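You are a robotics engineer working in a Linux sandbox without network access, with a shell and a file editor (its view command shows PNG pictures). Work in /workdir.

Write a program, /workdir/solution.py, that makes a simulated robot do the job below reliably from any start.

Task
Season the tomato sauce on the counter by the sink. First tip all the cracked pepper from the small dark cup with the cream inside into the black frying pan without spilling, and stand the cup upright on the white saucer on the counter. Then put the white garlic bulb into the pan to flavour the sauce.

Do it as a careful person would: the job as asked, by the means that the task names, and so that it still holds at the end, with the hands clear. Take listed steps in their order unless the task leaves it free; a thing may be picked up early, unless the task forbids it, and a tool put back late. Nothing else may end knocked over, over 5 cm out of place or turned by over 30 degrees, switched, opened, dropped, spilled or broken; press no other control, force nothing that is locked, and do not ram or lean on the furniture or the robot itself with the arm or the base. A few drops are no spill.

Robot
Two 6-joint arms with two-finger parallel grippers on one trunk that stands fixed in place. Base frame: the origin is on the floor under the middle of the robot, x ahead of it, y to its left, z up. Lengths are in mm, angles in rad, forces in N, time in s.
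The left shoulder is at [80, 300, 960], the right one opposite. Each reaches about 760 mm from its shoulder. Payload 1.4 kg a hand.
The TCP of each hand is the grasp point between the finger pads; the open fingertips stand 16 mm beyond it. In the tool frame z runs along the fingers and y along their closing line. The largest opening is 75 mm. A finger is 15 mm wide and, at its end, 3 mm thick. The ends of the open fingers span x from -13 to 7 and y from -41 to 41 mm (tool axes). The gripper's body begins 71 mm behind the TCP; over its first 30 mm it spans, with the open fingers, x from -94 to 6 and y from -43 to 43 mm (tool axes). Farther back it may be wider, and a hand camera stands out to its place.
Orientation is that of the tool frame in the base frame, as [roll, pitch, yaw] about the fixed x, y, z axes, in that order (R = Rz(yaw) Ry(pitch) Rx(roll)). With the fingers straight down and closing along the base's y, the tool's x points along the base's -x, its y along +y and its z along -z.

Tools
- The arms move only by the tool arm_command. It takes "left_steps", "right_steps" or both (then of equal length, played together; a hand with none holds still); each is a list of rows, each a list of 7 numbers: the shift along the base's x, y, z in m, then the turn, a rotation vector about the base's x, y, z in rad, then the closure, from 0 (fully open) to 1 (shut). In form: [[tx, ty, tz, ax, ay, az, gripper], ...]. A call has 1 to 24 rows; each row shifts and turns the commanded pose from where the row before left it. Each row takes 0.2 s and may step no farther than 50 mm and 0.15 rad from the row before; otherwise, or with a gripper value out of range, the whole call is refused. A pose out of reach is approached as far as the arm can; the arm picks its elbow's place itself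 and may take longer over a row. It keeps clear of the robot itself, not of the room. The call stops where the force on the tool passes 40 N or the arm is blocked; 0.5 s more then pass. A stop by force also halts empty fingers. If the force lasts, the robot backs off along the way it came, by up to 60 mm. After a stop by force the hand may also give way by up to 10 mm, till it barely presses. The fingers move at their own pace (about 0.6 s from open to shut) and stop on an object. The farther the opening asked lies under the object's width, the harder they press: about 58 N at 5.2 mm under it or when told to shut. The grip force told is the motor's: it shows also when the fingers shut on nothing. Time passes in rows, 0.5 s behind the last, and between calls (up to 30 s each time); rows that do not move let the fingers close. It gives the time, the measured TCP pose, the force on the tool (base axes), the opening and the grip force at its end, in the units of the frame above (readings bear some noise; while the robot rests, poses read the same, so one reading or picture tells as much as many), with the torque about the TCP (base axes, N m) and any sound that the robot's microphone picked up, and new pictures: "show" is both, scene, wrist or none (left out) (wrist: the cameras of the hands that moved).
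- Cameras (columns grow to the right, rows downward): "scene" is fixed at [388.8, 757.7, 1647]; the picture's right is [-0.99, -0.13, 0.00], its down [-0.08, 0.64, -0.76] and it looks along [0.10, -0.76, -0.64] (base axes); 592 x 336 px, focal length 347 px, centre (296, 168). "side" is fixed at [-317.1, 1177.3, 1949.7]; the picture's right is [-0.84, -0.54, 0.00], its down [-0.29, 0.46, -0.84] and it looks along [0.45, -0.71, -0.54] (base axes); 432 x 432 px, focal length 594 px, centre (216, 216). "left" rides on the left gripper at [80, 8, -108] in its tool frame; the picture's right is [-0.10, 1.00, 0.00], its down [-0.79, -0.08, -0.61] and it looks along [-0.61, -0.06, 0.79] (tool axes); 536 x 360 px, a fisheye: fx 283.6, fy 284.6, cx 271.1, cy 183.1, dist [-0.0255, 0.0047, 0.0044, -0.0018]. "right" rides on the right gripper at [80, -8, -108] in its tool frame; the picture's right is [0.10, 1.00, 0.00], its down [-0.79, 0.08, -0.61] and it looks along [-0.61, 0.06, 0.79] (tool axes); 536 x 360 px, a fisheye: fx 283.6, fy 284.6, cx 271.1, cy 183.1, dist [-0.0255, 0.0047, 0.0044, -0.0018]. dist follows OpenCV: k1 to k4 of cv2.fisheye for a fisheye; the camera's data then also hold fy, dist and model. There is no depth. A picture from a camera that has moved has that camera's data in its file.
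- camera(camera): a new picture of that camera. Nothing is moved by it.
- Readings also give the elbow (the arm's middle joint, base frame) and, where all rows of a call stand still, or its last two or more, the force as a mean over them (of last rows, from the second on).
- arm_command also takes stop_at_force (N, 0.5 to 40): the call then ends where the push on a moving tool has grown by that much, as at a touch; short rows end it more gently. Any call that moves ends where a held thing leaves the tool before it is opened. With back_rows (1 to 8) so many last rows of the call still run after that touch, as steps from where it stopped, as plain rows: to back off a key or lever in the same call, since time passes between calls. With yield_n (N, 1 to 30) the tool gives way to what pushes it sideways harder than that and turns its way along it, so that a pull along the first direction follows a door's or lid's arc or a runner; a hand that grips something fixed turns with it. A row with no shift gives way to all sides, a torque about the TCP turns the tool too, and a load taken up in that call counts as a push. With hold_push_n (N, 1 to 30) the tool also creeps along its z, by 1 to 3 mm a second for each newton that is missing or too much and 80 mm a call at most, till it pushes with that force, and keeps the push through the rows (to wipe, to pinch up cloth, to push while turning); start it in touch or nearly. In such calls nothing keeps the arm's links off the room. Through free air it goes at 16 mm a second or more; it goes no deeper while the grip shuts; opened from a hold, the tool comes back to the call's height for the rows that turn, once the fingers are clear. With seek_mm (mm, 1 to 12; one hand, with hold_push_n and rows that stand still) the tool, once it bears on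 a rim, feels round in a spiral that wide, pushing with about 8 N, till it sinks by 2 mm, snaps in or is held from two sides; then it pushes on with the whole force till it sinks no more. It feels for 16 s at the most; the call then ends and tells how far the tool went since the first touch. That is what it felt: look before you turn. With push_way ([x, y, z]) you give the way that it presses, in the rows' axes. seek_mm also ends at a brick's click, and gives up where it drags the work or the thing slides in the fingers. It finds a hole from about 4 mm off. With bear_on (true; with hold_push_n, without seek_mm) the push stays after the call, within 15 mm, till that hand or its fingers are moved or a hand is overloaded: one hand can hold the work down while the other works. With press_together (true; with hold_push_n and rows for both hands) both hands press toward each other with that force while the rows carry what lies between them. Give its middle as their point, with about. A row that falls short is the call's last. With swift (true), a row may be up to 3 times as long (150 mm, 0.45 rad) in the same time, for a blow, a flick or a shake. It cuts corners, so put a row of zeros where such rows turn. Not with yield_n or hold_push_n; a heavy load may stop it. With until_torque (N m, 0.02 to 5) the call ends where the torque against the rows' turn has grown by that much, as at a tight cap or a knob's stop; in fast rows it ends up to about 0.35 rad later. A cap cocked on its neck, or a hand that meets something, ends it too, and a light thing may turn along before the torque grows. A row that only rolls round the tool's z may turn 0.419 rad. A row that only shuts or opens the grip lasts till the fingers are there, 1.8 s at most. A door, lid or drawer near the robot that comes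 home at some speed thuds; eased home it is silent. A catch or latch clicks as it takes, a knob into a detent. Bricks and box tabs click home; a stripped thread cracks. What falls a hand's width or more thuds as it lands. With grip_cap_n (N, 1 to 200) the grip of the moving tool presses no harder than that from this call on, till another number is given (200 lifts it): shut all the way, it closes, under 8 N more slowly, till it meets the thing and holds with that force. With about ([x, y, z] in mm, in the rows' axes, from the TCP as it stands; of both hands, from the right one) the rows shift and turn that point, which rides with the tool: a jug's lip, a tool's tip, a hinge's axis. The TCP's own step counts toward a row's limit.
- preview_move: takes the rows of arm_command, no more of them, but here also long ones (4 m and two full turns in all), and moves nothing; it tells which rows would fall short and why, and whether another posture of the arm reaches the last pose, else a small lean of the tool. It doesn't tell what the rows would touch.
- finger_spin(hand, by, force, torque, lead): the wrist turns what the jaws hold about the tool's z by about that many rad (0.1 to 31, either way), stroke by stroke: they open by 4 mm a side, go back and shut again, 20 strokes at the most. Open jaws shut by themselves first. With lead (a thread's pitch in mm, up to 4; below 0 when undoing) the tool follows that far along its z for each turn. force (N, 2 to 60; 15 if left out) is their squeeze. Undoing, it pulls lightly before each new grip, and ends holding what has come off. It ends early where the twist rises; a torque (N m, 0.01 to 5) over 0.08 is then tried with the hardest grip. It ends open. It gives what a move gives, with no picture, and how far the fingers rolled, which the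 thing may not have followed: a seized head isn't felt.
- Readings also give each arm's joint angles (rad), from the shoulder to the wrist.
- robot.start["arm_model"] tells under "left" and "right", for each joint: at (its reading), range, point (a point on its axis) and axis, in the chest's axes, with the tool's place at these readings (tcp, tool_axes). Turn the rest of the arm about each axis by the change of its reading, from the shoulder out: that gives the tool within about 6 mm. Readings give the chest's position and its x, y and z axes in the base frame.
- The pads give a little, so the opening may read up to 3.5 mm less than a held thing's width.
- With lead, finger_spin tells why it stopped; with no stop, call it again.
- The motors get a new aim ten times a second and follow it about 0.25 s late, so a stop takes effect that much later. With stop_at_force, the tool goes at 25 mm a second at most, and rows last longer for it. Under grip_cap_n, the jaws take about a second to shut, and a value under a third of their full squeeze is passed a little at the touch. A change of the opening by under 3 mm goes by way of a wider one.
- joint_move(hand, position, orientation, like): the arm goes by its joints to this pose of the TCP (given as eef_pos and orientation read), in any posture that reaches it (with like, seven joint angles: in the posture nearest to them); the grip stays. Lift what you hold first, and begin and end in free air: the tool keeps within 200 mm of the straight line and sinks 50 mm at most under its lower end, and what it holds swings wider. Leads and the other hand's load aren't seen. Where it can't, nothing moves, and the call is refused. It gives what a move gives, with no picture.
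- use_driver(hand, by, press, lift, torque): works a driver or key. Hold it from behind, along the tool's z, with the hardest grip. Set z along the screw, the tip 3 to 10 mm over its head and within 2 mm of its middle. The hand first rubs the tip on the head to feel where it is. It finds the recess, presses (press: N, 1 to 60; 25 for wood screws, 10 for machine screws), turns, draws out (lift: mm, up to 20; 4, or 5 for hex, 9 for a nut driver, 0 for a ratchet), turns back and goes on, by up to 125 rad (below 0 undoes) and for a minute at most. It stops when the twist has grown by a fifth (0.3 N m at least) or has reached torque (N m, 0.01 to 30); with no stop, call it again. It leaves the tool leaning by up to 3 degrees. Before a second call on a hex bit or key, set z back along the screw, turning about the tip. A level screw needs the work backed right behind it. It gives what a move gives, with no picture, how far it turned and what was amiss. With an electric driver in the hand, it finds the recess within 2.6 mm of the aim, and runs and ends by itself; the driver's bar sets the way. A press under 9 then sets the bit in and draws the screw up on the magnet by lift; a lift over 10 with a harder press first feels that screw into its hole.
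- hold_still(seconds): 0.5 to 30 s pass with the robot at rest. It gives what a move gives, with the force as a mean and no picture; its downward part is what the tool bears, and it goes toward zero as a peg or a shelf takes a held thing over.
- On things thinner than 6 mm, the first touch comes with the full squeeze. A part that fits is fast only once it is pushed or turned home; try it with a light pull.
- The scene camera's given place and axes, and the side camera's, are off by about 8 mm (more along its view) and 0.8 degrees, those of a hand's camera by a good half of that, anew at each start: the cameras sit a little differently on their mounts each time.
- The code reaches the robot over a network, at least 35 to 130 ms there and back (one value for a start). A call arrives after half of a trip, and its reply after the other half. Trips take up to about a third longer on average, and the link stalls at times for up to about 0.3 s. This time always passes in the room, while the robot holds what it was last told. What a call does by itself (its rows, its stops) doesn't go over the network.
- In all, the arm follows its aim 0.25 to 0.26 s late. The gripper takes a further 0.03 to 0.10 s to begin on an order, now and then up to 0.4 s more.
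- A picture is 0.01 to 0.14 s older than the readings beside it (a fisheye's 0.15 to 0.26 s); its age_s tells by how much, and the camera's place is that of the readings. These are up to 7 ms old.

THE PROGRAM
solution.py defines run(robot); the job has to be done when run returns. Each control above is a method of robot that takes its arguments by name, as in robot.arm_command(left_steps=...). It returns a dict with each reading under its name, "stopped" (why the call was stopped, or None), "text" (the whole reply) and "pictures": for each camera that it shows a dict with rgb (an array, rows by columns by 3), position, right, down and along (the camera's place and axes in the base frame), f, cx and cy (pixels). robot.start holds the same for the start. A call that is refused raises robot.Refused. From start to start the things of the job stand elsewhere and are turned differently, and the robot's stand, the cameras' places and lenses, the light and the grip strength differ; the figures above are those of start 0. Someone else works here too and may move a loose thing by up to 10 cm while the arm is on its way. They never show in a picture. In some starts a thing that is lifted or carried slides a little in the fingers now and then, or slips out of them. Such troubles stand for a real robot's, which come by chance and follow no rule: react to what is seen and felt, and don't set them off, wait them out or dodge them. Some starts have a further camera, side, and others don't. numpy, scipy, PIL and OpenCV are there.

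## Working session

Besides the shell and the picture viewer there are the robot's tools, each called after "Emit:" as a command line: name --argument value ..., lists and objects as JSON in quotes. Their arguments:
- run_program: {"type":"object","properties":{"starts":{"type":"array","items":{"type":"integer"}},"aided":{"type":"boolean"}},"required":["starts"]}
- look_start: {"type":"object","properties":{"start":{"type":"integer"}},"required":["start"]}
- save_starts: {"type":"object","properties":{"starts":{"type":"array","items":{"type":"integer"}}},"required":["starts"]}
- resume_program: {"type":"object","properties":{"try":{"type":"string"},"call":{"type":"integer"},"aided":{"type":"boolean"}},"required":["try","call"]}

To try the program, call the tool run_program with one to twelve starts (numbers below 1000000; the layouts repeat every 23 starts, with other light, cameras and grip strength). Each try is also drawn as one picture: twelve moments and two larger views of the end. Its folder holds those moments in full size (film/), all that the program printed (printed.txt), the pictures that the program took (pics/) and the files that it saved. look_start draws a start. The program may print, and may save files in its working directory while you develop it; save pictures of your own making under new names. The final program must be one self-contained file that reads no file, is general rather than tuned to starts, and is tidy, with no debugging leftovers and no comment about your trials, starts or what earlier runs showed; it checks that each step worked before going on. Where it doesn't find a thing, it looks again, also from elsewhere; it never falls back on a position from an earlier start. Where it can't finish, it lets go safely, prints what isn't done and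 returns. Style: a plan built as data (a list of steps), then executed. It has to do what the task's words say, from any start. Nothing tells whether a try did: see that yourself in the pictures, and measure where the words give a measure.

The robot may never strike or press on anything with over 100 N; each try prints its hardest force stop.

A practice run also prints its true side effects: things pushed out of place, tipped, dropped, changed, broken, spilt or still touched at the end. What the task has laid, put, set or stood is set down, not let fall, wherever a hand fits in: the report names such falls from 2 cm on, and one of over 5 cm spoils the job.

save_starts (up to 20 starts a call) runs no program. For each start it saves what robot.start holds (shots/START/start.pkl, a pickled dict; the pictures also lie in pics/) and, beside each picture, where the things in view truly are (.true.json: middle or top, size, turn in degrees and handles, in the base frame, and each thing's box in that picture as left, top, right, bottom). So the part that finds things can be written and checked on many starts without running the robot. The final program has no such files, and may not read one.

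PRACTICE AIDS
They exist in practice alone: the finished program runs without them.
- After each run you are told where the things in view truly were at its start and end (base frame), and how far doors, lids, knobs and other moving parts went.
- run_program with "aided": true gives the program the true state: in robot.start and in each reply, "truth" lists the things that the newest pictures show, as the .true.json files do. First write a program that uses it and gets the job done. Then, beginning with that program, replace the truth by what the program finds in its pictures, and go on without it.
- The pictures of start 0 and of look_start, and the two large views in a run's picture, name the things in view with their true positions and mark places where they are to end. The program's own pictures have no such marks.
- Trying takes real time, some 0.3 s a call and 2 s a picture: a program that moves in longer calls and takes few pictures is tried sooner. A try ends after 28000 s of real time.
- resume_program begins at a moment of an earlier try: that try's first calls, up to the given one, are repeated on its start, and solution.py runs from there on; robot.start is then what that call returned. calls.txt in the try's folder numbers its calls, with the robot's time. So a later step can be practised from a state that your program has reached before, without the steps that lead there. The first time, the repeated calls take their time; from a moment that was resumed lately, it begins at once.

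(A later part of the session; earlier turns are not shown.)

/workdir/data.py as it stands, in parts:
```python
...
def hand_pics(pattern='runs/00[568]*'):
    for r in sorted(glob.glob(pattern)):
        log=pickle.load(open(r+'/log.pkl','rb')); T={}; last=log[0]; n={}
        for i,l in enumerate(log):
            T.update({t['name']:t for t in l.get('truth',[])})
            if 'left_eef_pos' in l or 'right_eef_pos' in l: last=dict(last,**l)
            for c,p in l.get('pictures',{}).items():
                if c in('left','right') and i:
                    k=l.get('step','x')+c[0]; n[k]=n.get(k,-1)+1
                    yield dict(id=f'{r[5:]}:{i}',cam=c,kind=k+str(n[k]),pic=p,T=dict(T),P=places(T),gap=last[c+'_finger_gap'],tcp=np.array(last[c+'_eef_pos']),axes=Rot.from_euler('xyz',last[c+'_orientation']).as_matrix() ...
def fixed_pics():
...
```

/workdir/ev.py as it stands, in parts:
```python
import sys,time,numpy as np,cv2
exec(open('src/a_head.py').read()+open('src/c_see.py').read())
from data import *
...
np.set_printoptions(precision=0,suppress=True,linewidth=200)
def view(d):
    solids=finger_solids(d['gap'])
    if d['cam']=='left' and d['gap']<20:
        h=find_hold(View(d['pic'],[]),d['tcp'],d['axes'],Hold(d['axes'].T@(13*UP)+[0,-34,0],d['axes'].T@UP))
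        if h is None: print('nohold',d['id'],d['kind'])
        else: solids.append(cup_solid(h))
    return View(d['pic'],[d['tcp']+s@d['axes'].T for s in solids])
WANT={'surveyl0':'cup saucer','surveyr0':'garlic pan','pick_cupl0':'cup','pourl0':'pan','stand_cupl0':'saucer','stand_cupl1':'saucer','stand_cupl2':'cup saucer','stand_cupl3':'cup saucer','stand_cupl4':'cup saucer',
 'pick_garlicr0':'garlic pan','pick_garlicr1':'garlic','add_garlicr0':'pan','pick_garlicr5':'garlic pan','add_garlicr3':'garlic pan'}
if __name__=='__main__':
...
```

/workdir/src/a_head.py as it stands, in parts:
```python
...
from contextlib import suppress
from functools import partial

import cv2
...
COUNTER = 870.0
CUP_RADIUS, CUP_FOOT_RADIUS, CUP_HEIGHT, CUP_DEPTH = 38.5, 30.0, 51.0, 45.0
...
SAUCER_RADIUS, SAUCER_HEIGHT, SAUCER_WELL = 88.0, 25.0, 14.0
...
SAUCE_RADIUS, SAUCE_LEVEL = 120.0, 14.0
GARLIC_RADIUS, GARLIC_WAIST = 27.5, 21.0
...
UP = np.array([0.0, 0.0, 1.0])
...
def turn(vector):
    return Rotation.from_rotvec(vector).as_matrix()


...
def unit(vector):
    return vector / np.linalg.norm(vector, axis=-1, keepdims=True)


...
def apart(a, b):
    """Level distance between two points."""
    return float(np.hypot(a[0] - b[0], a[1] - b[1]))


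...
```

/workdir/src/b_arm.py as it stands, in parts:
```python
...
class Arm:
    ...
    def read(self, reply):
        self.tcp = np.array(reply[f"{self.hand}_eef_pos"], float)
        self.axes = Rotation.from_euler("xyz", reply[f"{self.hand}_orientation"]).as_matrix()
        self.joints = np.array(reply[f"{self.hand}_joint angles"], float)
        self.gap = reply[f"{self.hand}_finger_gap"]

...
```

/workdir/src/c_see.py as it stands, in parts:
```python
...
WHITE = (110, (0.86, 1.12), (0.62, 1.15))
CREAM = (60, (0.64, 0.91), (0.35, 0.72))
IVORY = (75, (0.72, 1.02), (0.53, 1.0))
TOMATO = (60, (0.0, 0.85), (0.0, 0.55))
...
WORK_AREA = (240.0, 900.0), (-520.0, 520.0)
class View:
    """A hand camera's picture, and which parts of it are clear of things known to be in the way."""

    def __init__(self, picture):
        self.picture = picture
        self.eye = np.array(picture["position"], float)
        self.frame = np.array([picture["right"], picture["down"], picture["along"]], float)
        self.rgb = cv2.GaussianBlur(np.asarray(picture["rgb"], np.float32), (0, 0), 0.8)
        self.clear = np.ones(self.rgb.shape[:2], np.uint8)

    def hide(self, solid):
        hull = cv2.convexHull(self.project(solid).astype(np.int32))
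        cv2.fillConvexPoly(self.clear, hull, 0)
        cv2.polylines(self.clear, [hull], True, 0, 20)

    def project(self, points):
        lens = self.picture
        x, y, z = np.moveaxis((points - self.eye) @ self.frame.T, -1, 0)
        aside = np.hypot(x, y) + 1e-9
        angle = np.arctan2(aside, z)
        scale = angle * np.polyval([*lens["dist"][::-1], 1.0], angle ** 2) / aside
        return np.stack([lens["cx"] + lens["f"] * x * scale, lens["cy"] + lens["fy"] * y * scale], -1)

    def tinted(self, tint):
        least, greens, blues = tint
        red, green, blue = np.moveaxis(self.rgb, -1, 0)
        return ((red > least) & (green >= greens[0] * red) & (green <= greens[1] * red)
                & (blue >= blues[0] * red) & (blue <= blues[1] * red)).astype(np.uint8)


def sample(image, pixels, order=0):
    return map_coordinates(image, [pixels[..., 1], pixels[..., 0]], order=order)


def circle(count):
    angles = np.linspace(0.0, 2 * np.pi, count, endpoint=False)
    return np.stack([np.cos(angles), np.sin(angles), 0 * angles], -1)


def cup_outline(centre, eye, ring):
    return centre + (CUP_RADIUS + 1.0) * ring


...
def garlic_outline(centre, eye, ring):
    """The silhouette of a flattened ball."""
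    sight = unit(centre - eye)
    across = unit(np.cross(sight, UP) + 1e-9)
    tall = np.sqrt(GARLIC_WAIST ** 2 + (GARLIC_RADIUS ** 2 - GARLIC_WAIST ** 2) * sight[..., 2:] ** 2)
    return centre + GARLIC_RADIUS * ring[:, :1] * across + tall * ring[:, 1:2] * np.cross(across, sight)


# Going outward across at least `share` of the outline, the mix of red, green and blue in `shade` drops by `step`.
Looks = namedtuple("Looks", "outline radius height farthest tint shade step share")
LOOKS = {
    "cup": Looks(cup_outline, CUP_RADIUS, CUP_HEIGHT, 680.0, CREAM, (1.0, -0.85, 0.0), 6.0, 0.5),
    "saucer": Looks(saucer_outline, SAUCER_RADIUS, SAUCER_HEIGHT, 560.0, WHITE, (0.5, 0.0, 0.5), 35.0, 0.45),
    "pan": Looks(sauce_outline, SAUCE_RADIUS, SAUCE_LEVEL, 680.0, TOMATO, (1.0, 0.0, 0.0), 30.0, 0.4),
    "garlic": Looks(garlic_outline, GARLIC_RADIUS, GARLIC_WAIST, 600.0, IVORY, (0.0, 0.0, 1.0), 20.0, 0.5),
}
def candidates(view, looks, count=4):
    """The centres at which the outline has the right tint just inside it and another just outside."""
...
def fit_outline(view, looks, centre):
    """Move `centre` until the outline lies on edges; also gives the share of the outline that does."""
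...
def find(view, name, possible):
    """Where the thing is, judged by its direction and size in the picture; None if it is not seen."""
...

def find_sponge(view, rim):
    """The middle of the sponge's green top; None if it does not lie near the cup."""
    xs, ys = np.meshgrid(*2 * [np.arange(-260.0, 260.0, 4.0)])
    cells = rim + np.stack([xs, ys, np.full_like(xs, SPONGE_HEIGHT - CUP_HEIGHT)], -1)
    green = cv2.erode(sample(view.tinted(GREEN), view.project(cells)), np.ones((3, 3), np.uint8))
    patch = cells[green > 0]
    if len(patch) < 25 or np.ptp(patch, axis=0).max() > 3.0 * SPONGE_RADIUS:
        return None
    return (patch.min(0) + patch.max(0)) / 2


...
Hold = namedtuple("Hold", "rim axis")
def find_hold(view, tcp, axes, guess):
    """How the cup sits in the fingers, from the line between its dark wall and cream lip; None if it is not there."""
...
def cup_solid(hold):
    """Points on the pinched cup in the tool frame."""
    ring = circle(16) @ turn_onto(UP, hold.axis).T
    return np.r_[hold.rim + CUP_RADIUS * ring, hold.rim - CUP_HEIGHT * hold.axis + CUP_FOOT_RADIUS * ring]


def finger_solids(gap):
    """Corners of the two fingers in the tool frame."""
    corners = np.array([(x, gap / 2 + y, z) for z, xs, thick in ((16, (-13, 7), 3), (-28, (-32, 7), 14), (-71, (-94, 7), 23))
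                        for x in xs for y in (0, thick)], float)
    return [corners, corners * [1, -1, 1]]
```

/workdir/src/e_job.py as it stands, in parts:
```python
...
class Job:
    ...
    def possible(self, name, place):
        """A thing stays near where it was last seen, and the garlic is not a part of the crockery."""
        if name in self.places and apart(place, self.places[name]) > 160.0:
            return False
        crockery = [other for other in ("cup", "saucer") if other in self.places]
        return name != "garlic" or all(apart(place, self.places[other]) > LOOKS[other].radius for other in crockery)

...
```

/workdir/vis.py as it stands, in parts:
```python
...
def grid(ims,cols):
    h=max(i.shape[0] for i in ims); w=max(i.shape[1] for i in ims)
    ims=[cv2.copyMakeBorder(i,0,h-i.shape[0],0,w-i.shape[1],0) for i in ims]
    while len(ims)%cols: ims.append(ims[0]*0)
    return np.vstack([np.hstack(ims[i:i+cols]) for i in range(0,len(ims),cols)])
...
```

View /workdir/v/a.png

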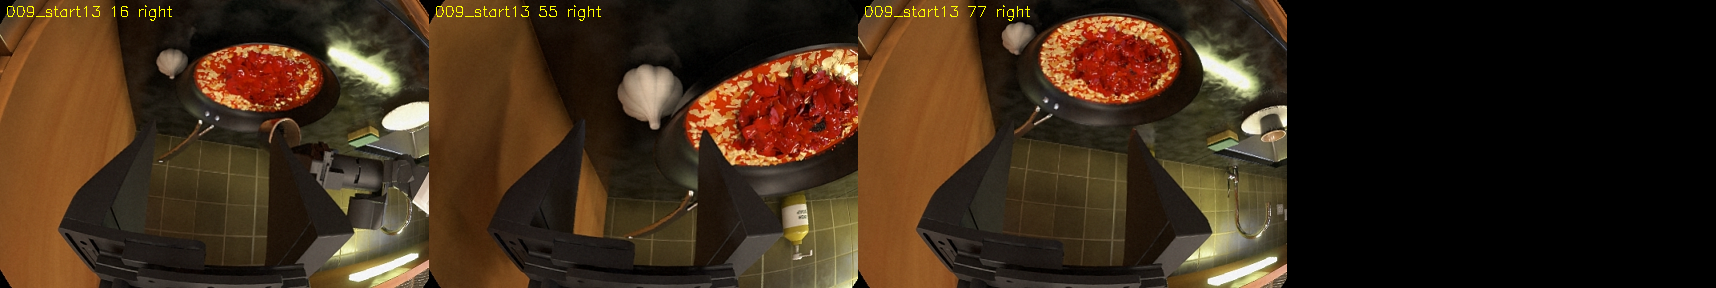

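```bash
cd /workdir && python - <<'E'
s=open('data.py').read()
s=s.replace("yield dict(id=f'{r[5:]}:{i}',cam=c,","yield dict(id=f'{r[5:]}:{i}',seen=l.get('seen'),step=l.get('step'),cam=c,"); open('data.py','w').write(s)
s=open('ev.py').read()
i=s.index('def view'); j=s.index('WANT=')
s=s[:i]+'''def view(d):
    v=View(d['pic']); solids=finger_solids(d['gap'])
    if d['cam']=='left' and d['gap']<20:
        h=find_hold(v,d['tcp'],d['axes'],Hold(d['axes'].T@(13*UP)+[0,-34,0],d['axes'].T@UP))
        if h is not None: solids.append(cup_solid(h))
    for s in solids: v.hide(d['tcp']+s@d['axes'].T)
    if d['cam']=='right' and 45<d['gap']<65: v.hide(garlic_outline(d['tcp'],v.eye,circle(16)))
    return v
'''+s[j:]
open('ev.py','w').write(s)
E
python - <<'E'
from ev import *
ims=[]
np.set_printoptions(precision=2)
for d in hand_pics('runs/00[89]*'):
    if d['kind'] in('surveyl0','locatel0'):
        v=view(d); rgb=v.rgb
        pts=np.array([(x,s*38.5,z) for s in(1,-1) for z in np.linspace(-45,-5,12) for x in np.linspace(-15,3,8)])
        f=np.array([sample(rgb[...,k],v.project(d['tcp']+pts@d['axes'].T)).mean() for k in range(3)])
        b=rgb[315:350,200:340].reshape(-1,3).mean(0)
        s=find(v,'saucer',lambda c:apart(c,d['P']['saucer'])<60)
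        w=np.array([np.median(sample(rgb[...,k],v.project(s+60*circle(40)))) for k in range(3)])
        u=v.project(d['P']['cup']).astype(int); c=rgb[u[1]-25:u[1]+25,u[0]-35:u[0]+35].reshape(-1,3); m=(c[:,0]>80)&(c[:,1]<.88*c[:,0])&(c[:,1]>.5*c[:,0]); c=np.median(c[m],0) if m.any() else np.ones(3)
        print(d['id'][9:].ljust(5),*['%s %3d %.2f %.2f |'%(n,x[0],x[1]/x[0],x[2]/x[0]) for n,x in(('fing',f),('body',b),('sauc',w),('cup',c))])
        im=d['pic']['rgb'][90:250,130:430,::-1].copy(); cv2.putText(im,d['id'][9:],(5,16),0,0.6,(0,255,255),2); ims.append(im)
cv2.imwrite('v/a.png',grid(ims,6))
E
```

```text
0:5   fing  53 0.90 0.72 | body  53 0.84 0.62 | sauc 254 1.00 0.91 | cup 205 0.79 0.54 |
1:5   fing  46 0.90 0.68 | body  31 0.83 0.61 | sauc 254 0.99 0.86 | cup 186 0.80 0.55 |
10:3  fing  44 0.93 0.67 | body  41 0.82 0.50 | sauc 224 0.93 0.73 | cup 160 0.79 0.49 |
2:5   fing  45 0.89 0.72 | body  42 0.89 0.79 | sauc 254 0.94 0.80 | cup 185 0.78 0.53 |
23:5  fing  49 0.93 0.75 | body  44 0.93 0.86 | sauc 254 1.00 0.92 | cup 201 0.82 0.56 |
3:5   fing  38 0.98 0.78 | body  32 0.96 0.85 | sauc 223 0.99 0.83 | cup 160 0.83 0.56 |
4:5   fing  49 0.89 0.74 | body  42 0.84 0.66 | sauc 254 1.00 0.89 | cup 199 0.78 0.52 |
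46:5  fing  41 0.86 0.67 | body  41 0.79 0.55 | sauc 237 0.92 0.77 | cup 164 0.76 0.50 |
5:5   fing  38 0.90 0.73 | body  34 0.88 0.71 | sauc 230 0.97 0.83 | cup 172 0.80 0.54 |
6:5   fing  49 0.92 0.73 | body  49 0.92 0.84 | sauc 254 1.00 0.98 | cup 186 0.78 0.52 |
7:5   fing  30 0.92 0.72 | body  24 0.84 0.61 | sauc 182 1.00 0.87 | cup 136 0.82 0.57 |
8:3   fing  46 0.93 0.72 | body  39 0.86 0.64 | sauc 253 0.99 0.81 | cup 191 0.78 0.52 |
11:3  fing  46 0.87 0.67 | body  42 0.89 0.79 | sauc 249 0.96 0.81 | cup 164 0.77 0.51 |
12:3  fing  44 0.90 0.74 | body  52 0.89 0.82 | sauc 254 0.94 0.79 | cup 188 0.77 0.52 |
13:2  fing  48 0.92 0.72 | body  38 0.87 0.68 | sauc 254 1.00 0.96 | cup 181 0.79 0.52 |
14:3  fing  41 0.88 0.69 | body  33 0.86 0.69 | sauc 245 0.94 0.81 | cup 144 0.78 0.51 |
15:3  fing  37 0.90 0.74 | body  36 0.92 0.84 | sauc 228 0.95 0.81 | cup 150 0.78 0.52 |
16:3  fing  41 0.86 0.68 | body  39 0.83 0.65 | sauc 254 0.93 0.76 | cup 178 0.77 0.51 |
17:3  fing  39 0.91 0.75 | body  41 0.91 0.85 | sauc 253 0.94 0.81 | cup 173 0.80 0.56 |
18:3  fing  46 0.91 0.72 | body  50 0.83 0.58 | sauc 244 0.94 0.81 | cup 171 0.79 0.53 |
19:3  fing  43 0.94 0.77 | body  41 0.93 0.86 | sauc 253 0.97 0.82 | cup 185 0.81 0.55 |
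20:3  fing  43 0.86 0.67 | body  36 0.78 0.52 | sauc 254 0.97 0.87 | cup 176 0.77 0.50 |
21:3  fing  42 0.86 0.69 | body  50 0.90 0.82 | sauc 254 1.00 0.87 | cup 202 0.79 0.54 |
22:2  fing  48 0.94 0.65 | body  40 0.86 0.59 | sauc 220 0.96 0.80 | cup 166 0.81 0.54 |
```

View /workdir/v/a.png

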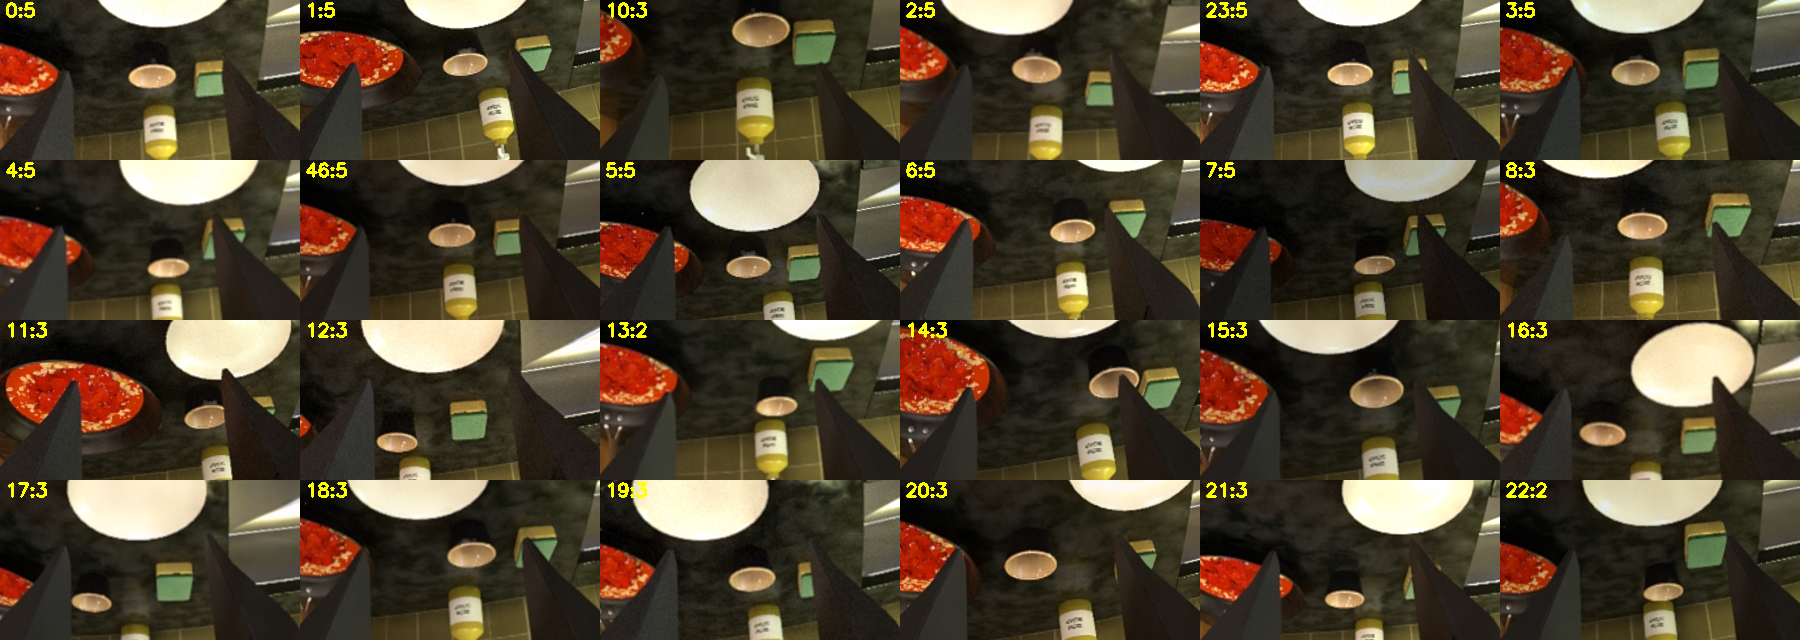

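```bash
cd /workdir && cat > dbg.py <<'E'
from ev import *
want=[a.split('/') for a in sys.argv[2:]]; ims=[]
for d in hand_pics('runs/'+sys.argv[1]):
    for k,name in want:
        if d['id'][9:]==k:
            v=view(d); L=LOOKS[name]; C=list(candidates(v,L)); F=[fit_outline(v,L,c) for c in C]
            print(k,name,[(c-d['P'][name],f[0]-d['P'][name],round(f[1],2)) for c,f in zip(C,F)])
            u=v.project(L.outline(d['P'][name],v.eye,circle(40))); w=int(np.ptp(u,axis=0).max()*0.9); c=u.mean(0); sc=200/w
            M=np.array([[sc,0,200-sc*c[0]],[0,sc,130-sc*c[1]]]); im=d['pic']['rgb'][...,::-1].copy(); im[v.clear==0,0]|=64
            a=cv2.warpAffine(im,M,(400,260),flags=cv2.INTER_CUBIC); b=cv2.warpAffine(np.dstack([(v.tinted(L.tint)*200).astype(np.uint8)]*3),M,(400,260))
            for f in F:
                for u in v.project(L.outline(f[0],v.eye,circle(40))): cv2.circle(a,tuple((M@[*u,1]).round().astype(int)),1,(0,255,0),-1)
            cv2.putText(a,k,(5,16),0,0.6,(0,255,255),2); a[-87:,-133:]=cv2.resize(b,(133,87)); ims.append(a)
cv2.imwrite('v/a.png',grid(ims,4))
E
python dbg.py '009*' 12:3/cup 16:3/cup 17:3/cup 11:3/cup 16:39/cup 11:30/saucer 20:28/saucer 12:33/cup | sed 's/array//g; s/np.float64//g'
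```

```text
11:3 cup [(([-22.,  -3.,  35.]), ([-96.,   8.,  70.]), (0.79)), (([33., 83.,  0.]), ([ 78.,  97., -18.]), (0.63)), (([ 138., -275.,  -10.]), ([ 115., -261.,    2.]), (0.21)), (([ 173., -327.,  -18.]), ([ 113., -277.,    1.]), (0.08))]
11:30 saucer [(([-42.,  28.,  22.]), ([-57.,  32.,  37.]), (0.36)), (([-37., 177.,  -7.]), ([ 184.,  304., -130.]), (0.21))]
12:3 cup [(([  -3., -360.,   19.]), ([ 350., -881., -167.]), (0.12)), (([-14.,  -8.,  29.]), ([-88.,  12.,  65.]), (0.85)), (([-417.,   65.,   19.]), ([-343.,  -38., -104.]), (0.11)), (([-116.,  325.,   31.]), ([-116.,  329.,    1.]), (0.0))]
12:33 cup [(([-52.,  -1., -29.]), ([-19., -15., -51.]), (0.89)), (([ 107., -106.,   24.]), ([ 107., -106.,    0.]), (0.0)), (([-289.,  350.,    0.]), ([-313.,  337.,   18.]), (0.02)), (([-432.,  -11.,  -39.]), ([-438.,   20.,    0.]), (0.09))]
16:3 cup [(([ 124., -362.,    0.]), ([ 121., -336.,    7.]), (0.25)), (([ 34., 246.,   0.]), ([ 19., 249.,   1.]), (0.0)), (([-322., -342.,    0.]), ([-334., -307.,    5.]), (0.36)), (([-372., -220.,    0.]), ([-423.,   26.,  146.]), (0.14))]
16:39 cup [(([ 254., -650.,  -27.]), ([ 349., -820.,  -67.]), (0.21)), (([132., 150., -14.]), ([ 41., 109.,  58.]), (0.09))]
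17:3 cup [(([ 153., -410.,    0.]), ([ 125., -379.,    1.]), (0.21)), (([-9., -4., 32.]), ([-114.,   33.,   75.]), (0.82)), (([-441., -169.,  -18.]), ([-475.,   43.,  115.]), (0.22)), (([ 43., 147., -38.]), ([ 85., 141., -64.]), (0.52))]
20:28 saucer [(([-30.,  20.,  19.]), ([-13.,  11.,  24.]), (0.36)), (([-12., 146.,  -9.]), ([-36., 155.,   8.]), (0.25))]
```

View /workdir/v/a.png

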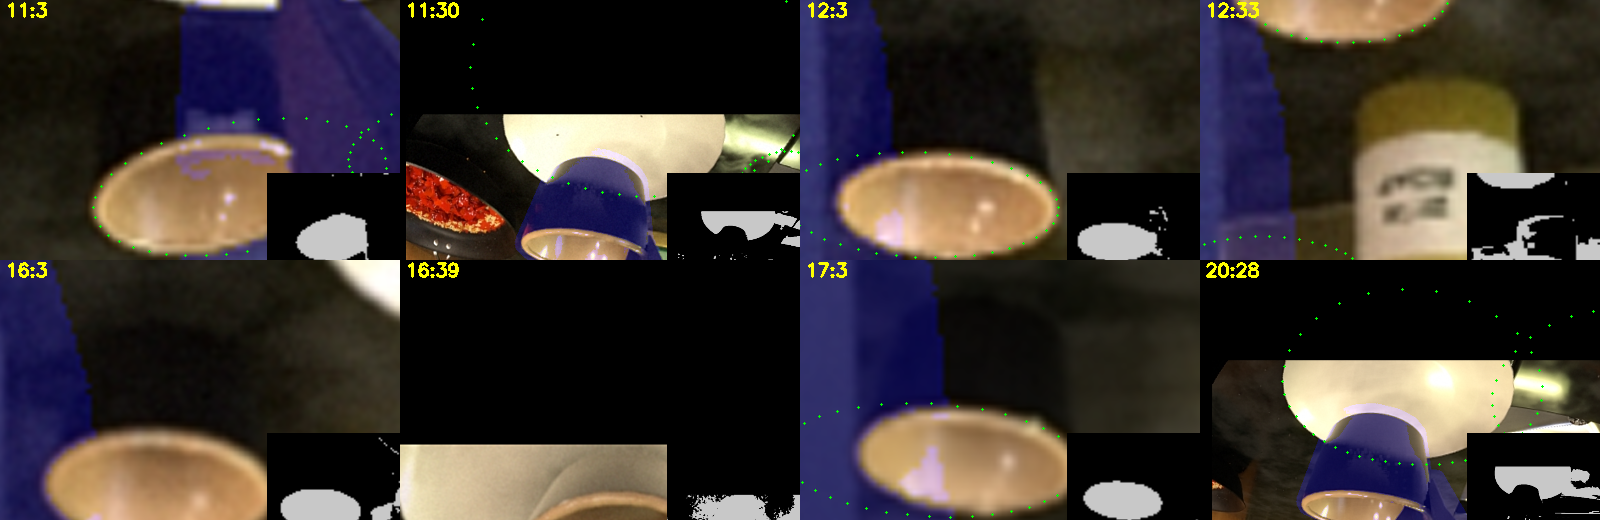

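```bash
cd /workdir && python - <<'E'
s=open('src/c_see.py').read()
s=s.replace('''    def __init__(self, picture):
        self.picture = picture
''','''    def __init__(self, picture, tcp):
        self.picture, self.tcp = picture, tcp
''')
s=s.replace('''    def hide(self, solid):''','''    def tilted(self, tilt):
        """The same picture, had the hand leant by these angles about x and y beyond its reading."""
        other, lean = copy(self), turn([*tilt, 0.0]).T
        other.eye, other.frame = self.tcp + (self.eye - self.tcp) @ lean, self.frame @ lean
        return other

    def hide(self, solid):''')
s=s.replace('''    return centre + (CUP_RADIUS + 1.0) * ring
''','''    """The rounded lip: its lower edge on the near side, its top on the far side."""
    return centre + CUP_RADIUS * ring + 1.3 * (ring * unit(centre - eye)).sum(-1, keepdims=True) * UP
''')
i=s.index('# Going outward across'); j=s.index('def find_sponge')
s=s[:i]+'''# Going outward across at least `share` of the outline, one of the `shades` (mixes of red, green and blue) drops by 1.
Looks = namedtuple("Looks", "outline radius height farthest tint shades share")
LOOKS = {
    "cup": Looks(cup_outline, CUP_RADIUS, CUP_HEIGHT, 700.0, CREAM, [(0.033, 0, 0), (0.12, -0.13, 0)], 0.55),
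    "saucer": Looks(saucer_outline, SAUCER_RADIUS, SAUCER_HEIGHT, 580.0, WHITE, [(0.017, 0, 0.017)], 0.45),
    "pan": Looks(sauce_outline, SAUCE_RADIUS, SAUCE_LEVEL, 680.0, TOMATO, [(0.033, 0, 0)], 0.45),
    "garlic": Looks(garlic_outline, GARLIC_RADIUS, GARLIC_WAIST, 620.0, IVORY, [(0, 0, 0.055)], 0.5),
}
HEIGHT_DOUBT, TILT_DOUBT = 6.0, 0.04


def candidates(view, looks, count=6):
    """Guesses (centre and tilt) at which the outline has the right tint inside it and a drop in shade across it."""
    tinted, shades = view.tinted(looks.tint), view.shaded(looks.shades)
    xs, ys = np.meshgrid(*(np.arange(*span, looks.radius / 9.0) for span in WORK_AREA))
    grid = np.stack([xs, ys, np.full_like(xs, COUNTER + looks.height)], -1).reshape(-1, 1, 3)
    grid = grid[np.linalg.norm(grid - view.eye, axis=-1)[:, 0] < looks.farthest]
    guesses, scores, middles = [], [], []
    for nod, rise in product(np.linspace(-0.12, 0.12, 5), (-8.0, 10.0)):
        tilt = nod * unit(view.frame[0, :2])
        leant, centres = view.tilted(tilt), grid + rise * UP
        centres = centres[sample(tinted, leant.project(centres + 0.6 * looks.radius * circle(3))).any(1)]
        edge = leant.project(looks.outline(centres, leant.eye, circle(20)))
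        inner, outer = (edge + share * (edge - edge.mean(1, keepdims=True)) for share in (-0.14, 0.16))
        shown = sample(view.clear, inner) & sample(view.clear, outer)
        fitting = shown & sample(tinted, inner) & (drop(shades, inner, outer) > 1.3)
        guesses.append(np.c_[centres[:, 0], np.tile(tilt, (len(centres), 1))])
        scores.append(fitting.sum(1) / (shown.sum(1) + 4.0))
        middles.append(np.c_[edge.mean(1), np.ptp(edge, axis=1).max(1) / 2])
    guesses, scores, middles = map(np.concatenate, (guesses, scores, middles))
    for _ in range(count):
        if not (scores > 0.4).any():
            return
        middle = middles[scores.argmax()]
        near = np.linalg.norm(middles - middle, axis=1) < 0.7 * middle[2]
        yield guesses[near & (scores > scores.max() - 0.03)].mean(0)
        scores[near] = 0.0


def drop(shades, inner, outer):
    return np.max([sample(shade, inner, 1) - sample(shade, outer, 1) for shade in shades], axis=0)


def find_edges(view, shades, pixels, span):
    """Along each normal of a closed curve: the normal, where the shade drops most, by how much, and if that shows."""
    along = unit(np.roll(pixels, -1, 0) - np.roll(pixels, 1, 0))
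    normals = along[:, ::-1] * [1.0, -1.0]
    normals *= np.sign((normals * (pixels - pixels.mean(0))).sum())
    outward = normals[:, None]
    line = pixels[:, None] + np.arange(-span, span + 0.1, 0.25)[:, None] * outward
    drops = drop(shades, line - 1.5 * outward, line + 1.5 * outward) * sample(view.clear, line + 2.5 * outward)
    shown = (sample(view.clear, pixels + 3.0 * normals) & sample(view.clear, pixels - 3.0 * normals)) > 0
    return normals, line[np.arange(len(line)), drops.argmax(1)], drops.max(1), shown


def fit_outline(view, looks, guess):
    """Change centre and tilt until the outline lies on edges; also gives the share of the outline that does."""
    def drawn(at):
        leant = view.tilted(at[3:])
        return leant.project(looks.outline(at[:3], leant.eye, ring))

    def misses(at):
        return ((drawn(at) - edges) * normals).sum(1) / slack

    def doubts(at):
        return np.r_[(at[2] - COUNTER - looks.height) / HEIGHT_DOUBT, at[3:] / TILT_DOUBT]

    def misfit(at):
        return np.r_[sharp * np.arctan(misses(at)), doubts(at)]

    ring, shades = circle(60), view.shaded(looks.shades)
    size = np.ptp(drawn(guess), axis=0).min() / 2
    slack = 0.8 + 0.015 * size
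    for span in (2.0 + 0.22 * size, 2.0 + 0.1 * size, 2.0 + 0.05 * size):
        normals, edges, drops, shown = find_edges(view, shades, drawn(guess), span)
        sharp = shown & (drops > 1.0)
        guess = least_squares(misfit, guess, x_scale=[1, 1, 1, 0.01, 0.01], max_nfev=20).x
    pixels = drawn(guess)
    inside = sample(view.tinted(looks.tint), pixels - 0.25 * (pixels - pixels.mean(0))) > 0
    share = (sharp & inside & (np.abs(misses(guess)) < 2.0)).sum() / (shown.sum() + 6.0)
    return guess, share if np.abs(doubts(guess)).max() < 5.0 else 0.0


def find(view, name, possible):
    """Where the thing is, and the view with its tilt put right; None if the thing is not seen."""
    looks = LOOKS[name]
    best, best_share = None, looks.share
    for start in candidates(view, looks):
        guess, share = fit_outline(view, looks, start)
        if share > best_share and possible(guess[:3]):
            best, best_share = (guess[:3], view.tilted(guess[3:])), share
    return best


'''+s[j:]
s=s.replace('''    def tinted(self, tint):''','''    def shaded(self, mixes):
        return [self.rgb @ np.array(mix, np.float32) for mix in mixes]

    def tinted(self, tint):''')
open('src/c_see.py','w').write(s)
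s=open('src/a_head.py').read().replace('from functools import partial\n','from copy import copy\nfrom functools import partial\nfrom itertools import product\n'); open('src/a_head.py','w').write(s)
s=open('ev.py').read().replace("View(d['pic'])","View(d['pic'],d['tcp'])")
s=s[:s.index('WANT=')]+'''WANT={'surveyl0':'cup saucer','surveyr0':'garlic pan','pick_cupl0':'cup','stand_cupl0':'saucer','stand_cupl1':'saucer','stand_cupl2':'cup saucer','stand_cupl3':'cup saucer','stand_cupl4':'cup saucer',
 'pick_garlicr0':'garlic pan','pick_garlicr1':'garlic','add_garlicr0':'pan','pick_garlicr5':'garlic','add_garlicr3':'garlic'}
def one(d):
    names=[k for k in d['seen'] if k in LOOKS] if d['seen'] is not None else WANT.get(d['kind'],'').split(); out=[]
    if not names: return out
    v=view(d); kind=d['step'].replace('survey','locate')
    if d['tcp'][2]>1055: kind='pour' if kind=='pour' else 'locate'
    elif kind=='stand_cup': kind='check_cup' if d['gap']>25 else 'beside' if d['tcp'][2]>1005 else 'over'
    for name in names:
        t=time.time(); L=LOOKS[name]; F=[fit_outline(v,L,c) for c in candidates(v,L)]; t=time.time()-t
        P=d['P']; ok=lambda c: name!='garlic' or all(apart(c,P[o])>LOOKS[o].radius for o in('cup','saucer'))
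        good=max([f for f in F if apart(f[0],P[name])<55],key=lambda f:f[1],default=None); bad=max([f for f in F if apart(f[0],P[name])>=55 and ok(f[0])],key=lambda f:f[1],default=None)
        out.append((kind,name,d['id'][2:3]+'_'+d['id'][9:],good and np.r_[good[0][:3]-P[name],good[0][3:]*57],good[1] if good else 0,bad[1] if bad else 0,t))
        if good and good[1]>L.share:
            v=v.tilted(good[0][3:])
            if name=='cup': v.hide(cup_solid(Hold(good[0][:3],UP)))
    return out
if __name__=='__main__':
  from multiprocessing import Pool
  cv2.setNumThreads(1)
  O=[o for r in Pool().map(one,list(hand_pics('runs/'+sys.argv[1]))) for o in r]
  for k in sorted({o[:2] for o in O}):
    Q=[o for o in O if o[:2]==k]; th=LOOKS[k[1]].share; e=np.array([o[3] for o in Q if o[4]>th]); sh=np.array([o[4] for o in Q])
    print(*k,len(Q),'m',e.mean(0),'sd',e.std(0),'max',abs(e).max(0)[:3],'share',100*np.percentile(sh,[10,50]),'WEAK',[f'{o[2]}={o[4]:.2f}' for o in Q if o[4]<th+.08][:6],'FP',[f'{o[2]}={o[5]:.2f}' for o in Q if o[5]>th-.03][:6])
  print(np.mean([o[6] for o in O]))
'''
open('ev.py','w').write(s)
E
nproc; OMP_NUM_THREADS=1 timeout 550 python ev.py '00[689]*'
```

```text
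2
add_garlic garlic 3 m [-2.  5.  3.  0.  3.] sd [7. 2. 3. 1. 1.] max [11.  9.  6.] share [68. 86.] WEAK [] FP ['6_1:91=0.71', '6_10:87=0.61']
add_garlic pan 15 m [-0. -0. -2. -0.  0.] sd [5. 7. 4. 1. 2.] max [11. 14.  7.] share [82. 84.] WEAK [] FP []
beside saucer 30 m [-0.  2. -2. -0.  0.] sd [7. 6. 8. 2. 3.] max [16. 21. 17.] share [78. 83.] WEAK [] FP ['6_1:27=0.55', '8_1:22=0.45', '8_2:22=0.45', '8_3:22=0.43']
check_cup cup 32 m [-2.  0. -2.  0.  0.] sd [5. 5. 6. 2. 3.] max [12. 12. 18.] share [75. 84.] WEAK ['9_16:39=0.00'] FP ['8_0:34=0.53']
check_cup saucer 31 m [-2.  1. -3. -0. -0.] sd [6. 5. 5. 0. 1.] max [16. 12. 14.] share [54. 69.] WEAK ['9_12:83=0.49'] FP ['6_1:40=0.58', '9_11:48=0.42', '9_18:37=0.42']
locate cup 52 m [-9. -5. -1. -0.  1.] sd [12. 10.  6.  2.  4.] max [40. 17. 15.] share [83. 88.] WEAK [] FP ['6_2:43=0.66', '6_4:44=0.58', '8_2:5=0.60', '8_23:5=0.53', '8_5:5=0.56', '9_11:3=0.63']
locate garlic 48 m [-1.  1. -3.  0.  1.] sd [7. 7. 5. 1. 1.] max [19. 17. 12.] share [75. 86.] WEAK [] FP ['6_1:6=0.68', '6_1:44=0.68', '6_10:4=0.64', '6_2:6=0.48', '6_2:45=0.58', '6_2:95=0.56']
locate pan 85 m [-7. -5. -2. -1. -0.] sd [6. 8. 4. 1. 2.] max [23. 22. 12.] share [88. 90.] WEAK [] FP ['6_2:6=0.54', '8_3:6=0.43', '9_16:75=0.43', '9_17:6=0.45', '9_17:12=0.45', '9_17:21=0.48']
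locate saucer 47 m [-2. -3. -3. -0. -0.] sd [5. 8. 6. 1. 1.] max [15. 23. 23.] share [84. 88.] WEAK [] FP ['6_10:40=0.48', '6_2:43=0.47', '9_14:3=0.62', '9_15:3=0.49']
over saucer 30 m [-0.  2. -2. -0.  0.] sd [6. 4. 8. 2. 2.] max [14. 10. 15.] share [76. 81.] WEAK [] FP ['8_0:25=0.45', '8_23:24=0.47', '8_6:25=0.42', '9_11:30=0.50', '9_15:28=0.48', '9_17:32=0.47']
pick_cup cup 49 m [ 0. -1.  4. -0.  1.] sd [10.  6. 11.  2.  3.] max [36. 19. 27.] share [71. 85.] WEAK ['9_12:29=0.00', '9_16:44=0.58', '9_17:8=0.00'] FP ['9_12:29=0.74', '9_15:10=0.61', '9_16:44=0.61', '9_16:69=0.54', '9_16:77=0.56']
pick_garlic garlic 26 m [-4. -0. -2.  1.  1.] sd [5. 4. 4. 1. 1.] max [11. 11. 12.] share [73. 85.] WEAK [] FP ['6_1:46=0.65', '6_1:73=0.59', '6_10:70=0.62', '6_2:74=0.67', '6_4:48=0.79', '6_4:77=0.64']
pour pan 13 m [-9. -7. -1. -0. -0.] sd [6. 9. 4. 1. 2.] max [22. 21.  8.] share [79. 83.] WEAK [] FP ['9_17:24=0.45']
0.42679016864222197
```

```bash
cd /workdir && cat > dbg.py <<'E'
from ev import *
want=[a.split('/') for a in sys.argv[2:]]; ims=[]
for d in hand_pics('runs/'+sys.argv[1]):
    for k,name in want:
        if d['id'][2:3]+'_'+d['id'][9:]==k:
            v=view(d); L=LOOKS[name]; F=[fit_outline(v,L,c) for c in candidates(v,L)]
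            print(k,name,*[f"{(f[0][:3]-d['P'][name]).astype(int)}{(f[0][3:]*57).astype(int)}{f[1]:.2f}" for f in F if f[1]>0.42 or apart(f[0],d['P'][name])<55])
            im=d['pic']['rgb'][...,::-1].copy(); im[v.clear==0,0]|=64
            for f in F:
                if f[1]>0.42 or apart(f[0],d['P'][name])<55:
                    w=v.tilted(f[0][3:])
                    for u in w.project(L.outline(f[0][:3],w.eye,circle(40))): cv2.circle(im,tuple(u.round().astype(int)),1,(0,255,0),-1)
            cv2.putText(im,k+name,(5,256),0,0.6,(0,255,255),2); ims.append(cv2.resize(im[:270],None,fx=.85,fy=.85))
cv2.imwrite('v/a.png',grid(ims,4))
E
python dbg.py '00[689]*' 9_16:39/cup 9_12:29/cup 6_2:43/cup 9_15:10/cup 6_4:48/garlic 6_1:6/garlic 6_1:91/garlic 9_14:3/saucer 6_1:40/saucer 6_2:6/pan 9_16:44/cup 9_12:83/saucer
```

```text
6_1:6 garlic [-26 419  -4][ 4 -3]0.52 [-8  0  2][0 1]0.85 [-129  295    2][-2  1]0.68 [-28 394  -5][ 4 -4]0.52 [-128  426    3][-4  0]0.50 [-46 380   4][-4  2]0.47
6_1:40 saucer [345  33   1][0 1]0.46 [-28  -5  -6][0 0]0.37
6_1:91 garlic [-11   3   6][1 4]0.88 [ 62 326  -7][-3  0]0.55 [148 548 -13][ 4 -1]0.67 [ 52 439  -6][-4  0]0.71 [-73 291  -7][-2  0]0.55 [469 306  -8][-2  2]0.55
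6_2:6 pan [-1 -5  3][-1  2]0.89 [196 301   0][0 1]0.45
6_2:43 cup [-3 -2 -9][-4  0]0.88 [266 118 -15][ 0 -5]0.66 [423  35 -13][0 0]0.43 [185 114 -13][0 0]0.50
6_4:48 garlic [1 0 3][2 2]0.85 [  53 1021   -1][5 0]0.76 [ 50 998  -1][5 0]0.79 [ 22 565   1][-2  0]0.44
9_12:29 cup [ 69 -30   9][4 9]0.74
9_12:83 saucer [ 9 -7 -6][0 1]0.51
9_14:3 saucer [0 1 0][1 0]0.85
9_15:10 cup [ 5  4 10][0 2]0.86 [164 108 -14][ 0 -8]0.61
9_16:39 cup
9_16:44 cup [21  0  4][-1  7]0.57 [ 33 -14  -2][3 3]0.58 [  86 -505  -14][-3  0]0.61 [ 463 -221  -13][0 0]0.52 [227 -27 -12][0 0]0.51
```

View /workdir/v/a.png

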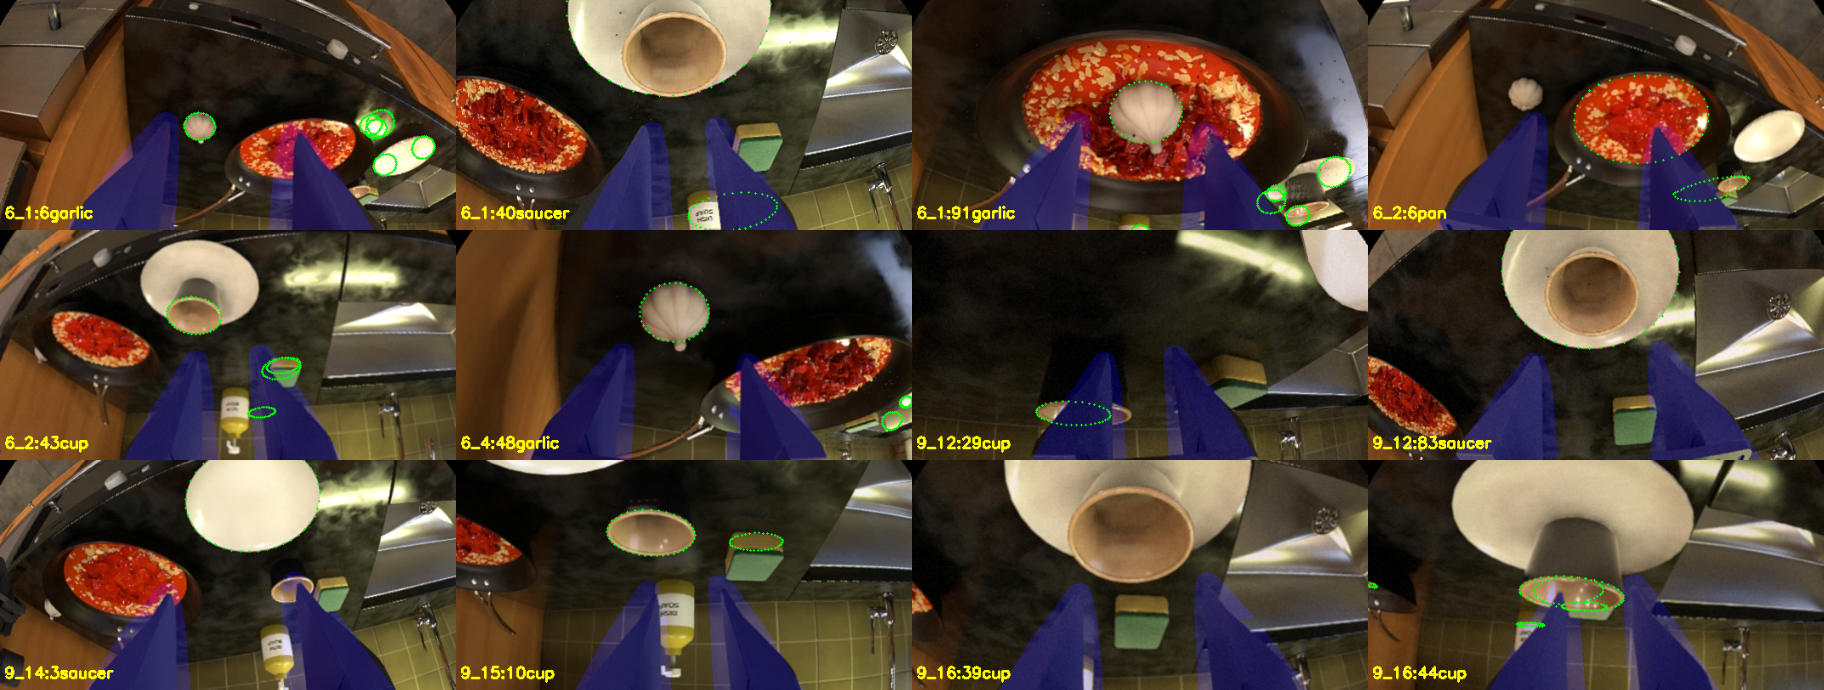

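```bash
cd /workdir && python - <<'E'
s=open('src/c_see.py').read()
s=s.replace('(-8.0, 10.0))','(-12.0, 2.0, 16.0, 30.0))').replace('HEIGHT_DOUBT, TILT_DOUBT = 6.0, 0.04','HEIGHT_DOUBT, TILT_DOUBT = 10.0, 0.04')
s=s.replace('(np.abs(misses(guess)) < 2.0)).sum() / (shown.sum() + 6.0)','(np.abs(misses(guess)) < 1.5)).sum() / (shown.sum() + 8.0)')
s=s.replace('''    return guess, share if np.abs(doubts(guess)).max() < 5.0 else 0.0''','''    credible = np.abs(doubts(guess)).max() < 5.0 and np.linalg.norm(guess[:3] - view.eye) < looks.farthest
    return guess, share if credible else 0.0''')
open('src/c_see.py','w').write(s)
E
OMP_NUM_THREADS=1 timeout 400 python ev.py '00[689]*' | cut -c1-230
cat > pinch.py <<'E'
from ev import *
import ev,pickle
D={}
for d in hand_pics('runs/'+sys.argv[1]):
    r=d['id'].split(':')[0]; D.setdefault(r,{})
    if 'held' in D[r]: continue
    if d['step']=='pick_cup' and d['gap']>30 and d['tcp'][2]>930: D[r]['hover']=d
    if d['cam']=='left' and d['gap']<20:
        log=pickle.load(open(f'runs/{r}/log.pkl','rb'))
        g=next(l for l in log[1:] if 'left_steps' in l['args'] and l['args']['left_steps'][0][6]==1)
        A=Rot.from_euler('xyz',g['left_orientation']).as_matrix()
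        h=find_hold(View(d['pic'],d['tcp']),d['tcp'],d['axes'],Hold(A.T@(13*UP)+[0,-34,0],A.T@UP))
        f=unit(A[:,2]*[1,1,0]); B=np.array([f,np.cross(UP,f),UP]); D[r]['held']=(g['left_eef_pos']+A@h.rim,B,B@A@h.rim,g['left_finger_gap'])
print([(r[9:],*x['held'][2][[0,2]].round().astype(int).tolist(),x['held'][3]) for r,x in D.items() if r>'009'])
for hd,td in eval(sys.argv[2]):
    ev.HEIGHT_DOUBT,ev.TILT_DOUBT=hd,td; E=[]
    for r,x in D.items():
        c=find(view(x['hover']),'cup',lambda c:apart(c,x['hover']['P']['cup'])<60)
        if c: E.append(x['held'][1]@(x['held'][0]-c[0]))
    E=np.array(E); print(hd,td,len(E),'mean',(10*E.mean(0)),'sd',10*E.std(0),'max',abs(E-E.mean(0)).max(0))
E
python pinch.py '00[689]*' "[(10,.04),(6,.04),(10,.02),(10,.01),(20,.01)]"
```

```text
add_garlic garlic 3 m [-1.  6.  4.  1.  2.] sd [7. 2. 2. 1. 1.] max [11.  8.  7.] share [59. 69.] WEAK ['6_4:94=0.56'] FP ['6_1:91=0.59', '6_10:87=0.53', '6_4:94=0.62']
add_garlic pan 15 m [-0. -1. -2. -1.  0.] sd [5. 7. 4. 1. 2.] max [10. 14.  9.] share [77. 82.] WEAK [] FP []
beside saucer 30 m [-1.  1. -2. -0.  0.] sd [7. 6. 9. 2. 2.] max [17. 20. 19.] share [74. 80.] WEAK [] FP []
check_cup cup 32 m [-2.  0. -1. -0.  0.] sd [5. 5. 6. 2. 3.] max [12. 12. 19.] share [66. 80.] WEAK ['9_16:39=0.00'] FP []
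check_cup saucer 31 m [-2.  1. -3. -0. -0.] sd [5. 5. 6. 0. 0.] max [15. 14. 14.] share [52. 67.] WEAK ['6_1:40=0.50', '9_12:83=0.45', '9_13:39=0.51', '9_22:35=0.52'] FP []
locate cup 52 m [-9. -5.  1. -0.  1.] sd [10.  9.  8.  2.  3.] max [35. 17. 17.] share [78. 85.] WEAK [] FP ['6_2:43=0.65', '9_11:3=0.59', '9_12:22=0.57', '9_15:3=0.58', '9_17:3=0.54', '9_17:11=0.53']
locate garlic 48 m [-1.  1. -2.  1.  0.] sd [7. 7. 5. 1. 1.] max [18. 17. 11.] share [71. 84.] WEAK [] FP ['6_1:6=0.59', '6_1:44=0.60', '6_2:6=0.51', '6_2:45=0.53', '6_2:95=0.54', '6_4:6=0.47']
locate pan 85 m [-6. -5. -2. -1. -0.] sd [6. 8. 5. 1. 2.] max [22. 22. 14.] share [84. 87.] WEAK [] FP []
locate saucer 47 m [-2. -3. -5. -0. -0.] sd [5. 7. 9. 1. 1.] max [15. 13. 32.] share [81. 85.] WEAK [] FP []
over saucer 30 m [ 0.  2. -2. -0.  0.] sd [6. 4. 8. 2. 2.] max [14. 10. 15.] share [71. 76.] WEAK [] FP []
pick_cup cup 49 m [-1. -0.  5. -0.  1.] sd [ 6.  6. 12.  2.  3.] max [17. 16. 30.] share [73. 83.] WEAK ['9_12:12=0.52', '9_12:44=0.61', '9_17:8=0.00'] FP ['9_12:29=0.57', '9_15:10=0.53', '9_16:44=0.57']
pick_garlic garlic 26 m [-5. -0. -2.  1.  1.] sd [5. 4. 4. 1. 1.] max [12. 11. 13.] share [69. 79.] WEAK [] FP ['6_1:46=0.56', '6_1:73=0.57', '6_10:70=0.53', '6_2:74=0.60', '6_4:77=0.55', '9_11:52=0.53']
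pour pan 13 m [-8. -7. -2. -0. -0.] sd [6. 9. 5. 1. 2.] max [22. 21.  8.] share [74. 81.] WEAK [] FP []
0.7080160257873204
[('11', 5, 11, 8.8), ('12', 8, 10, 8.2), ('13', 7, 20, 9.6), ('14', 3, 12, 7.3), ('15', 13, 8, 7.0), ('16', 1, 9, 7.0), ('17', 6, 12, 7.8), ('18', -3, 16, 7.1), ('19', 14, 8, 6.3), ('20', -1, 10, 6.5), ('21', 16, 20, 10.1), ('22', 4, 17, 8.6)]
10 0.04 28 mean [66. -7.  4.] sd [54. 36. 31.] max [14. 11.  7.]
6 0.04 28 mean [68. -6.  4.] sd [52. 37. 31.] max [14. 11.  7.]
10 0.02 28 mean [67. -7.  4.] sd [53. 34. 31.] max [14. 10.  6.]
10 0.01 28 mean [65. -7. 11.] sd [54. 30. 38.] max [14.  9.  7.]
20 0.01 28 mean [67. -6. 10.] sd [53. 30. 38.] max [14.  9.  7.]
```

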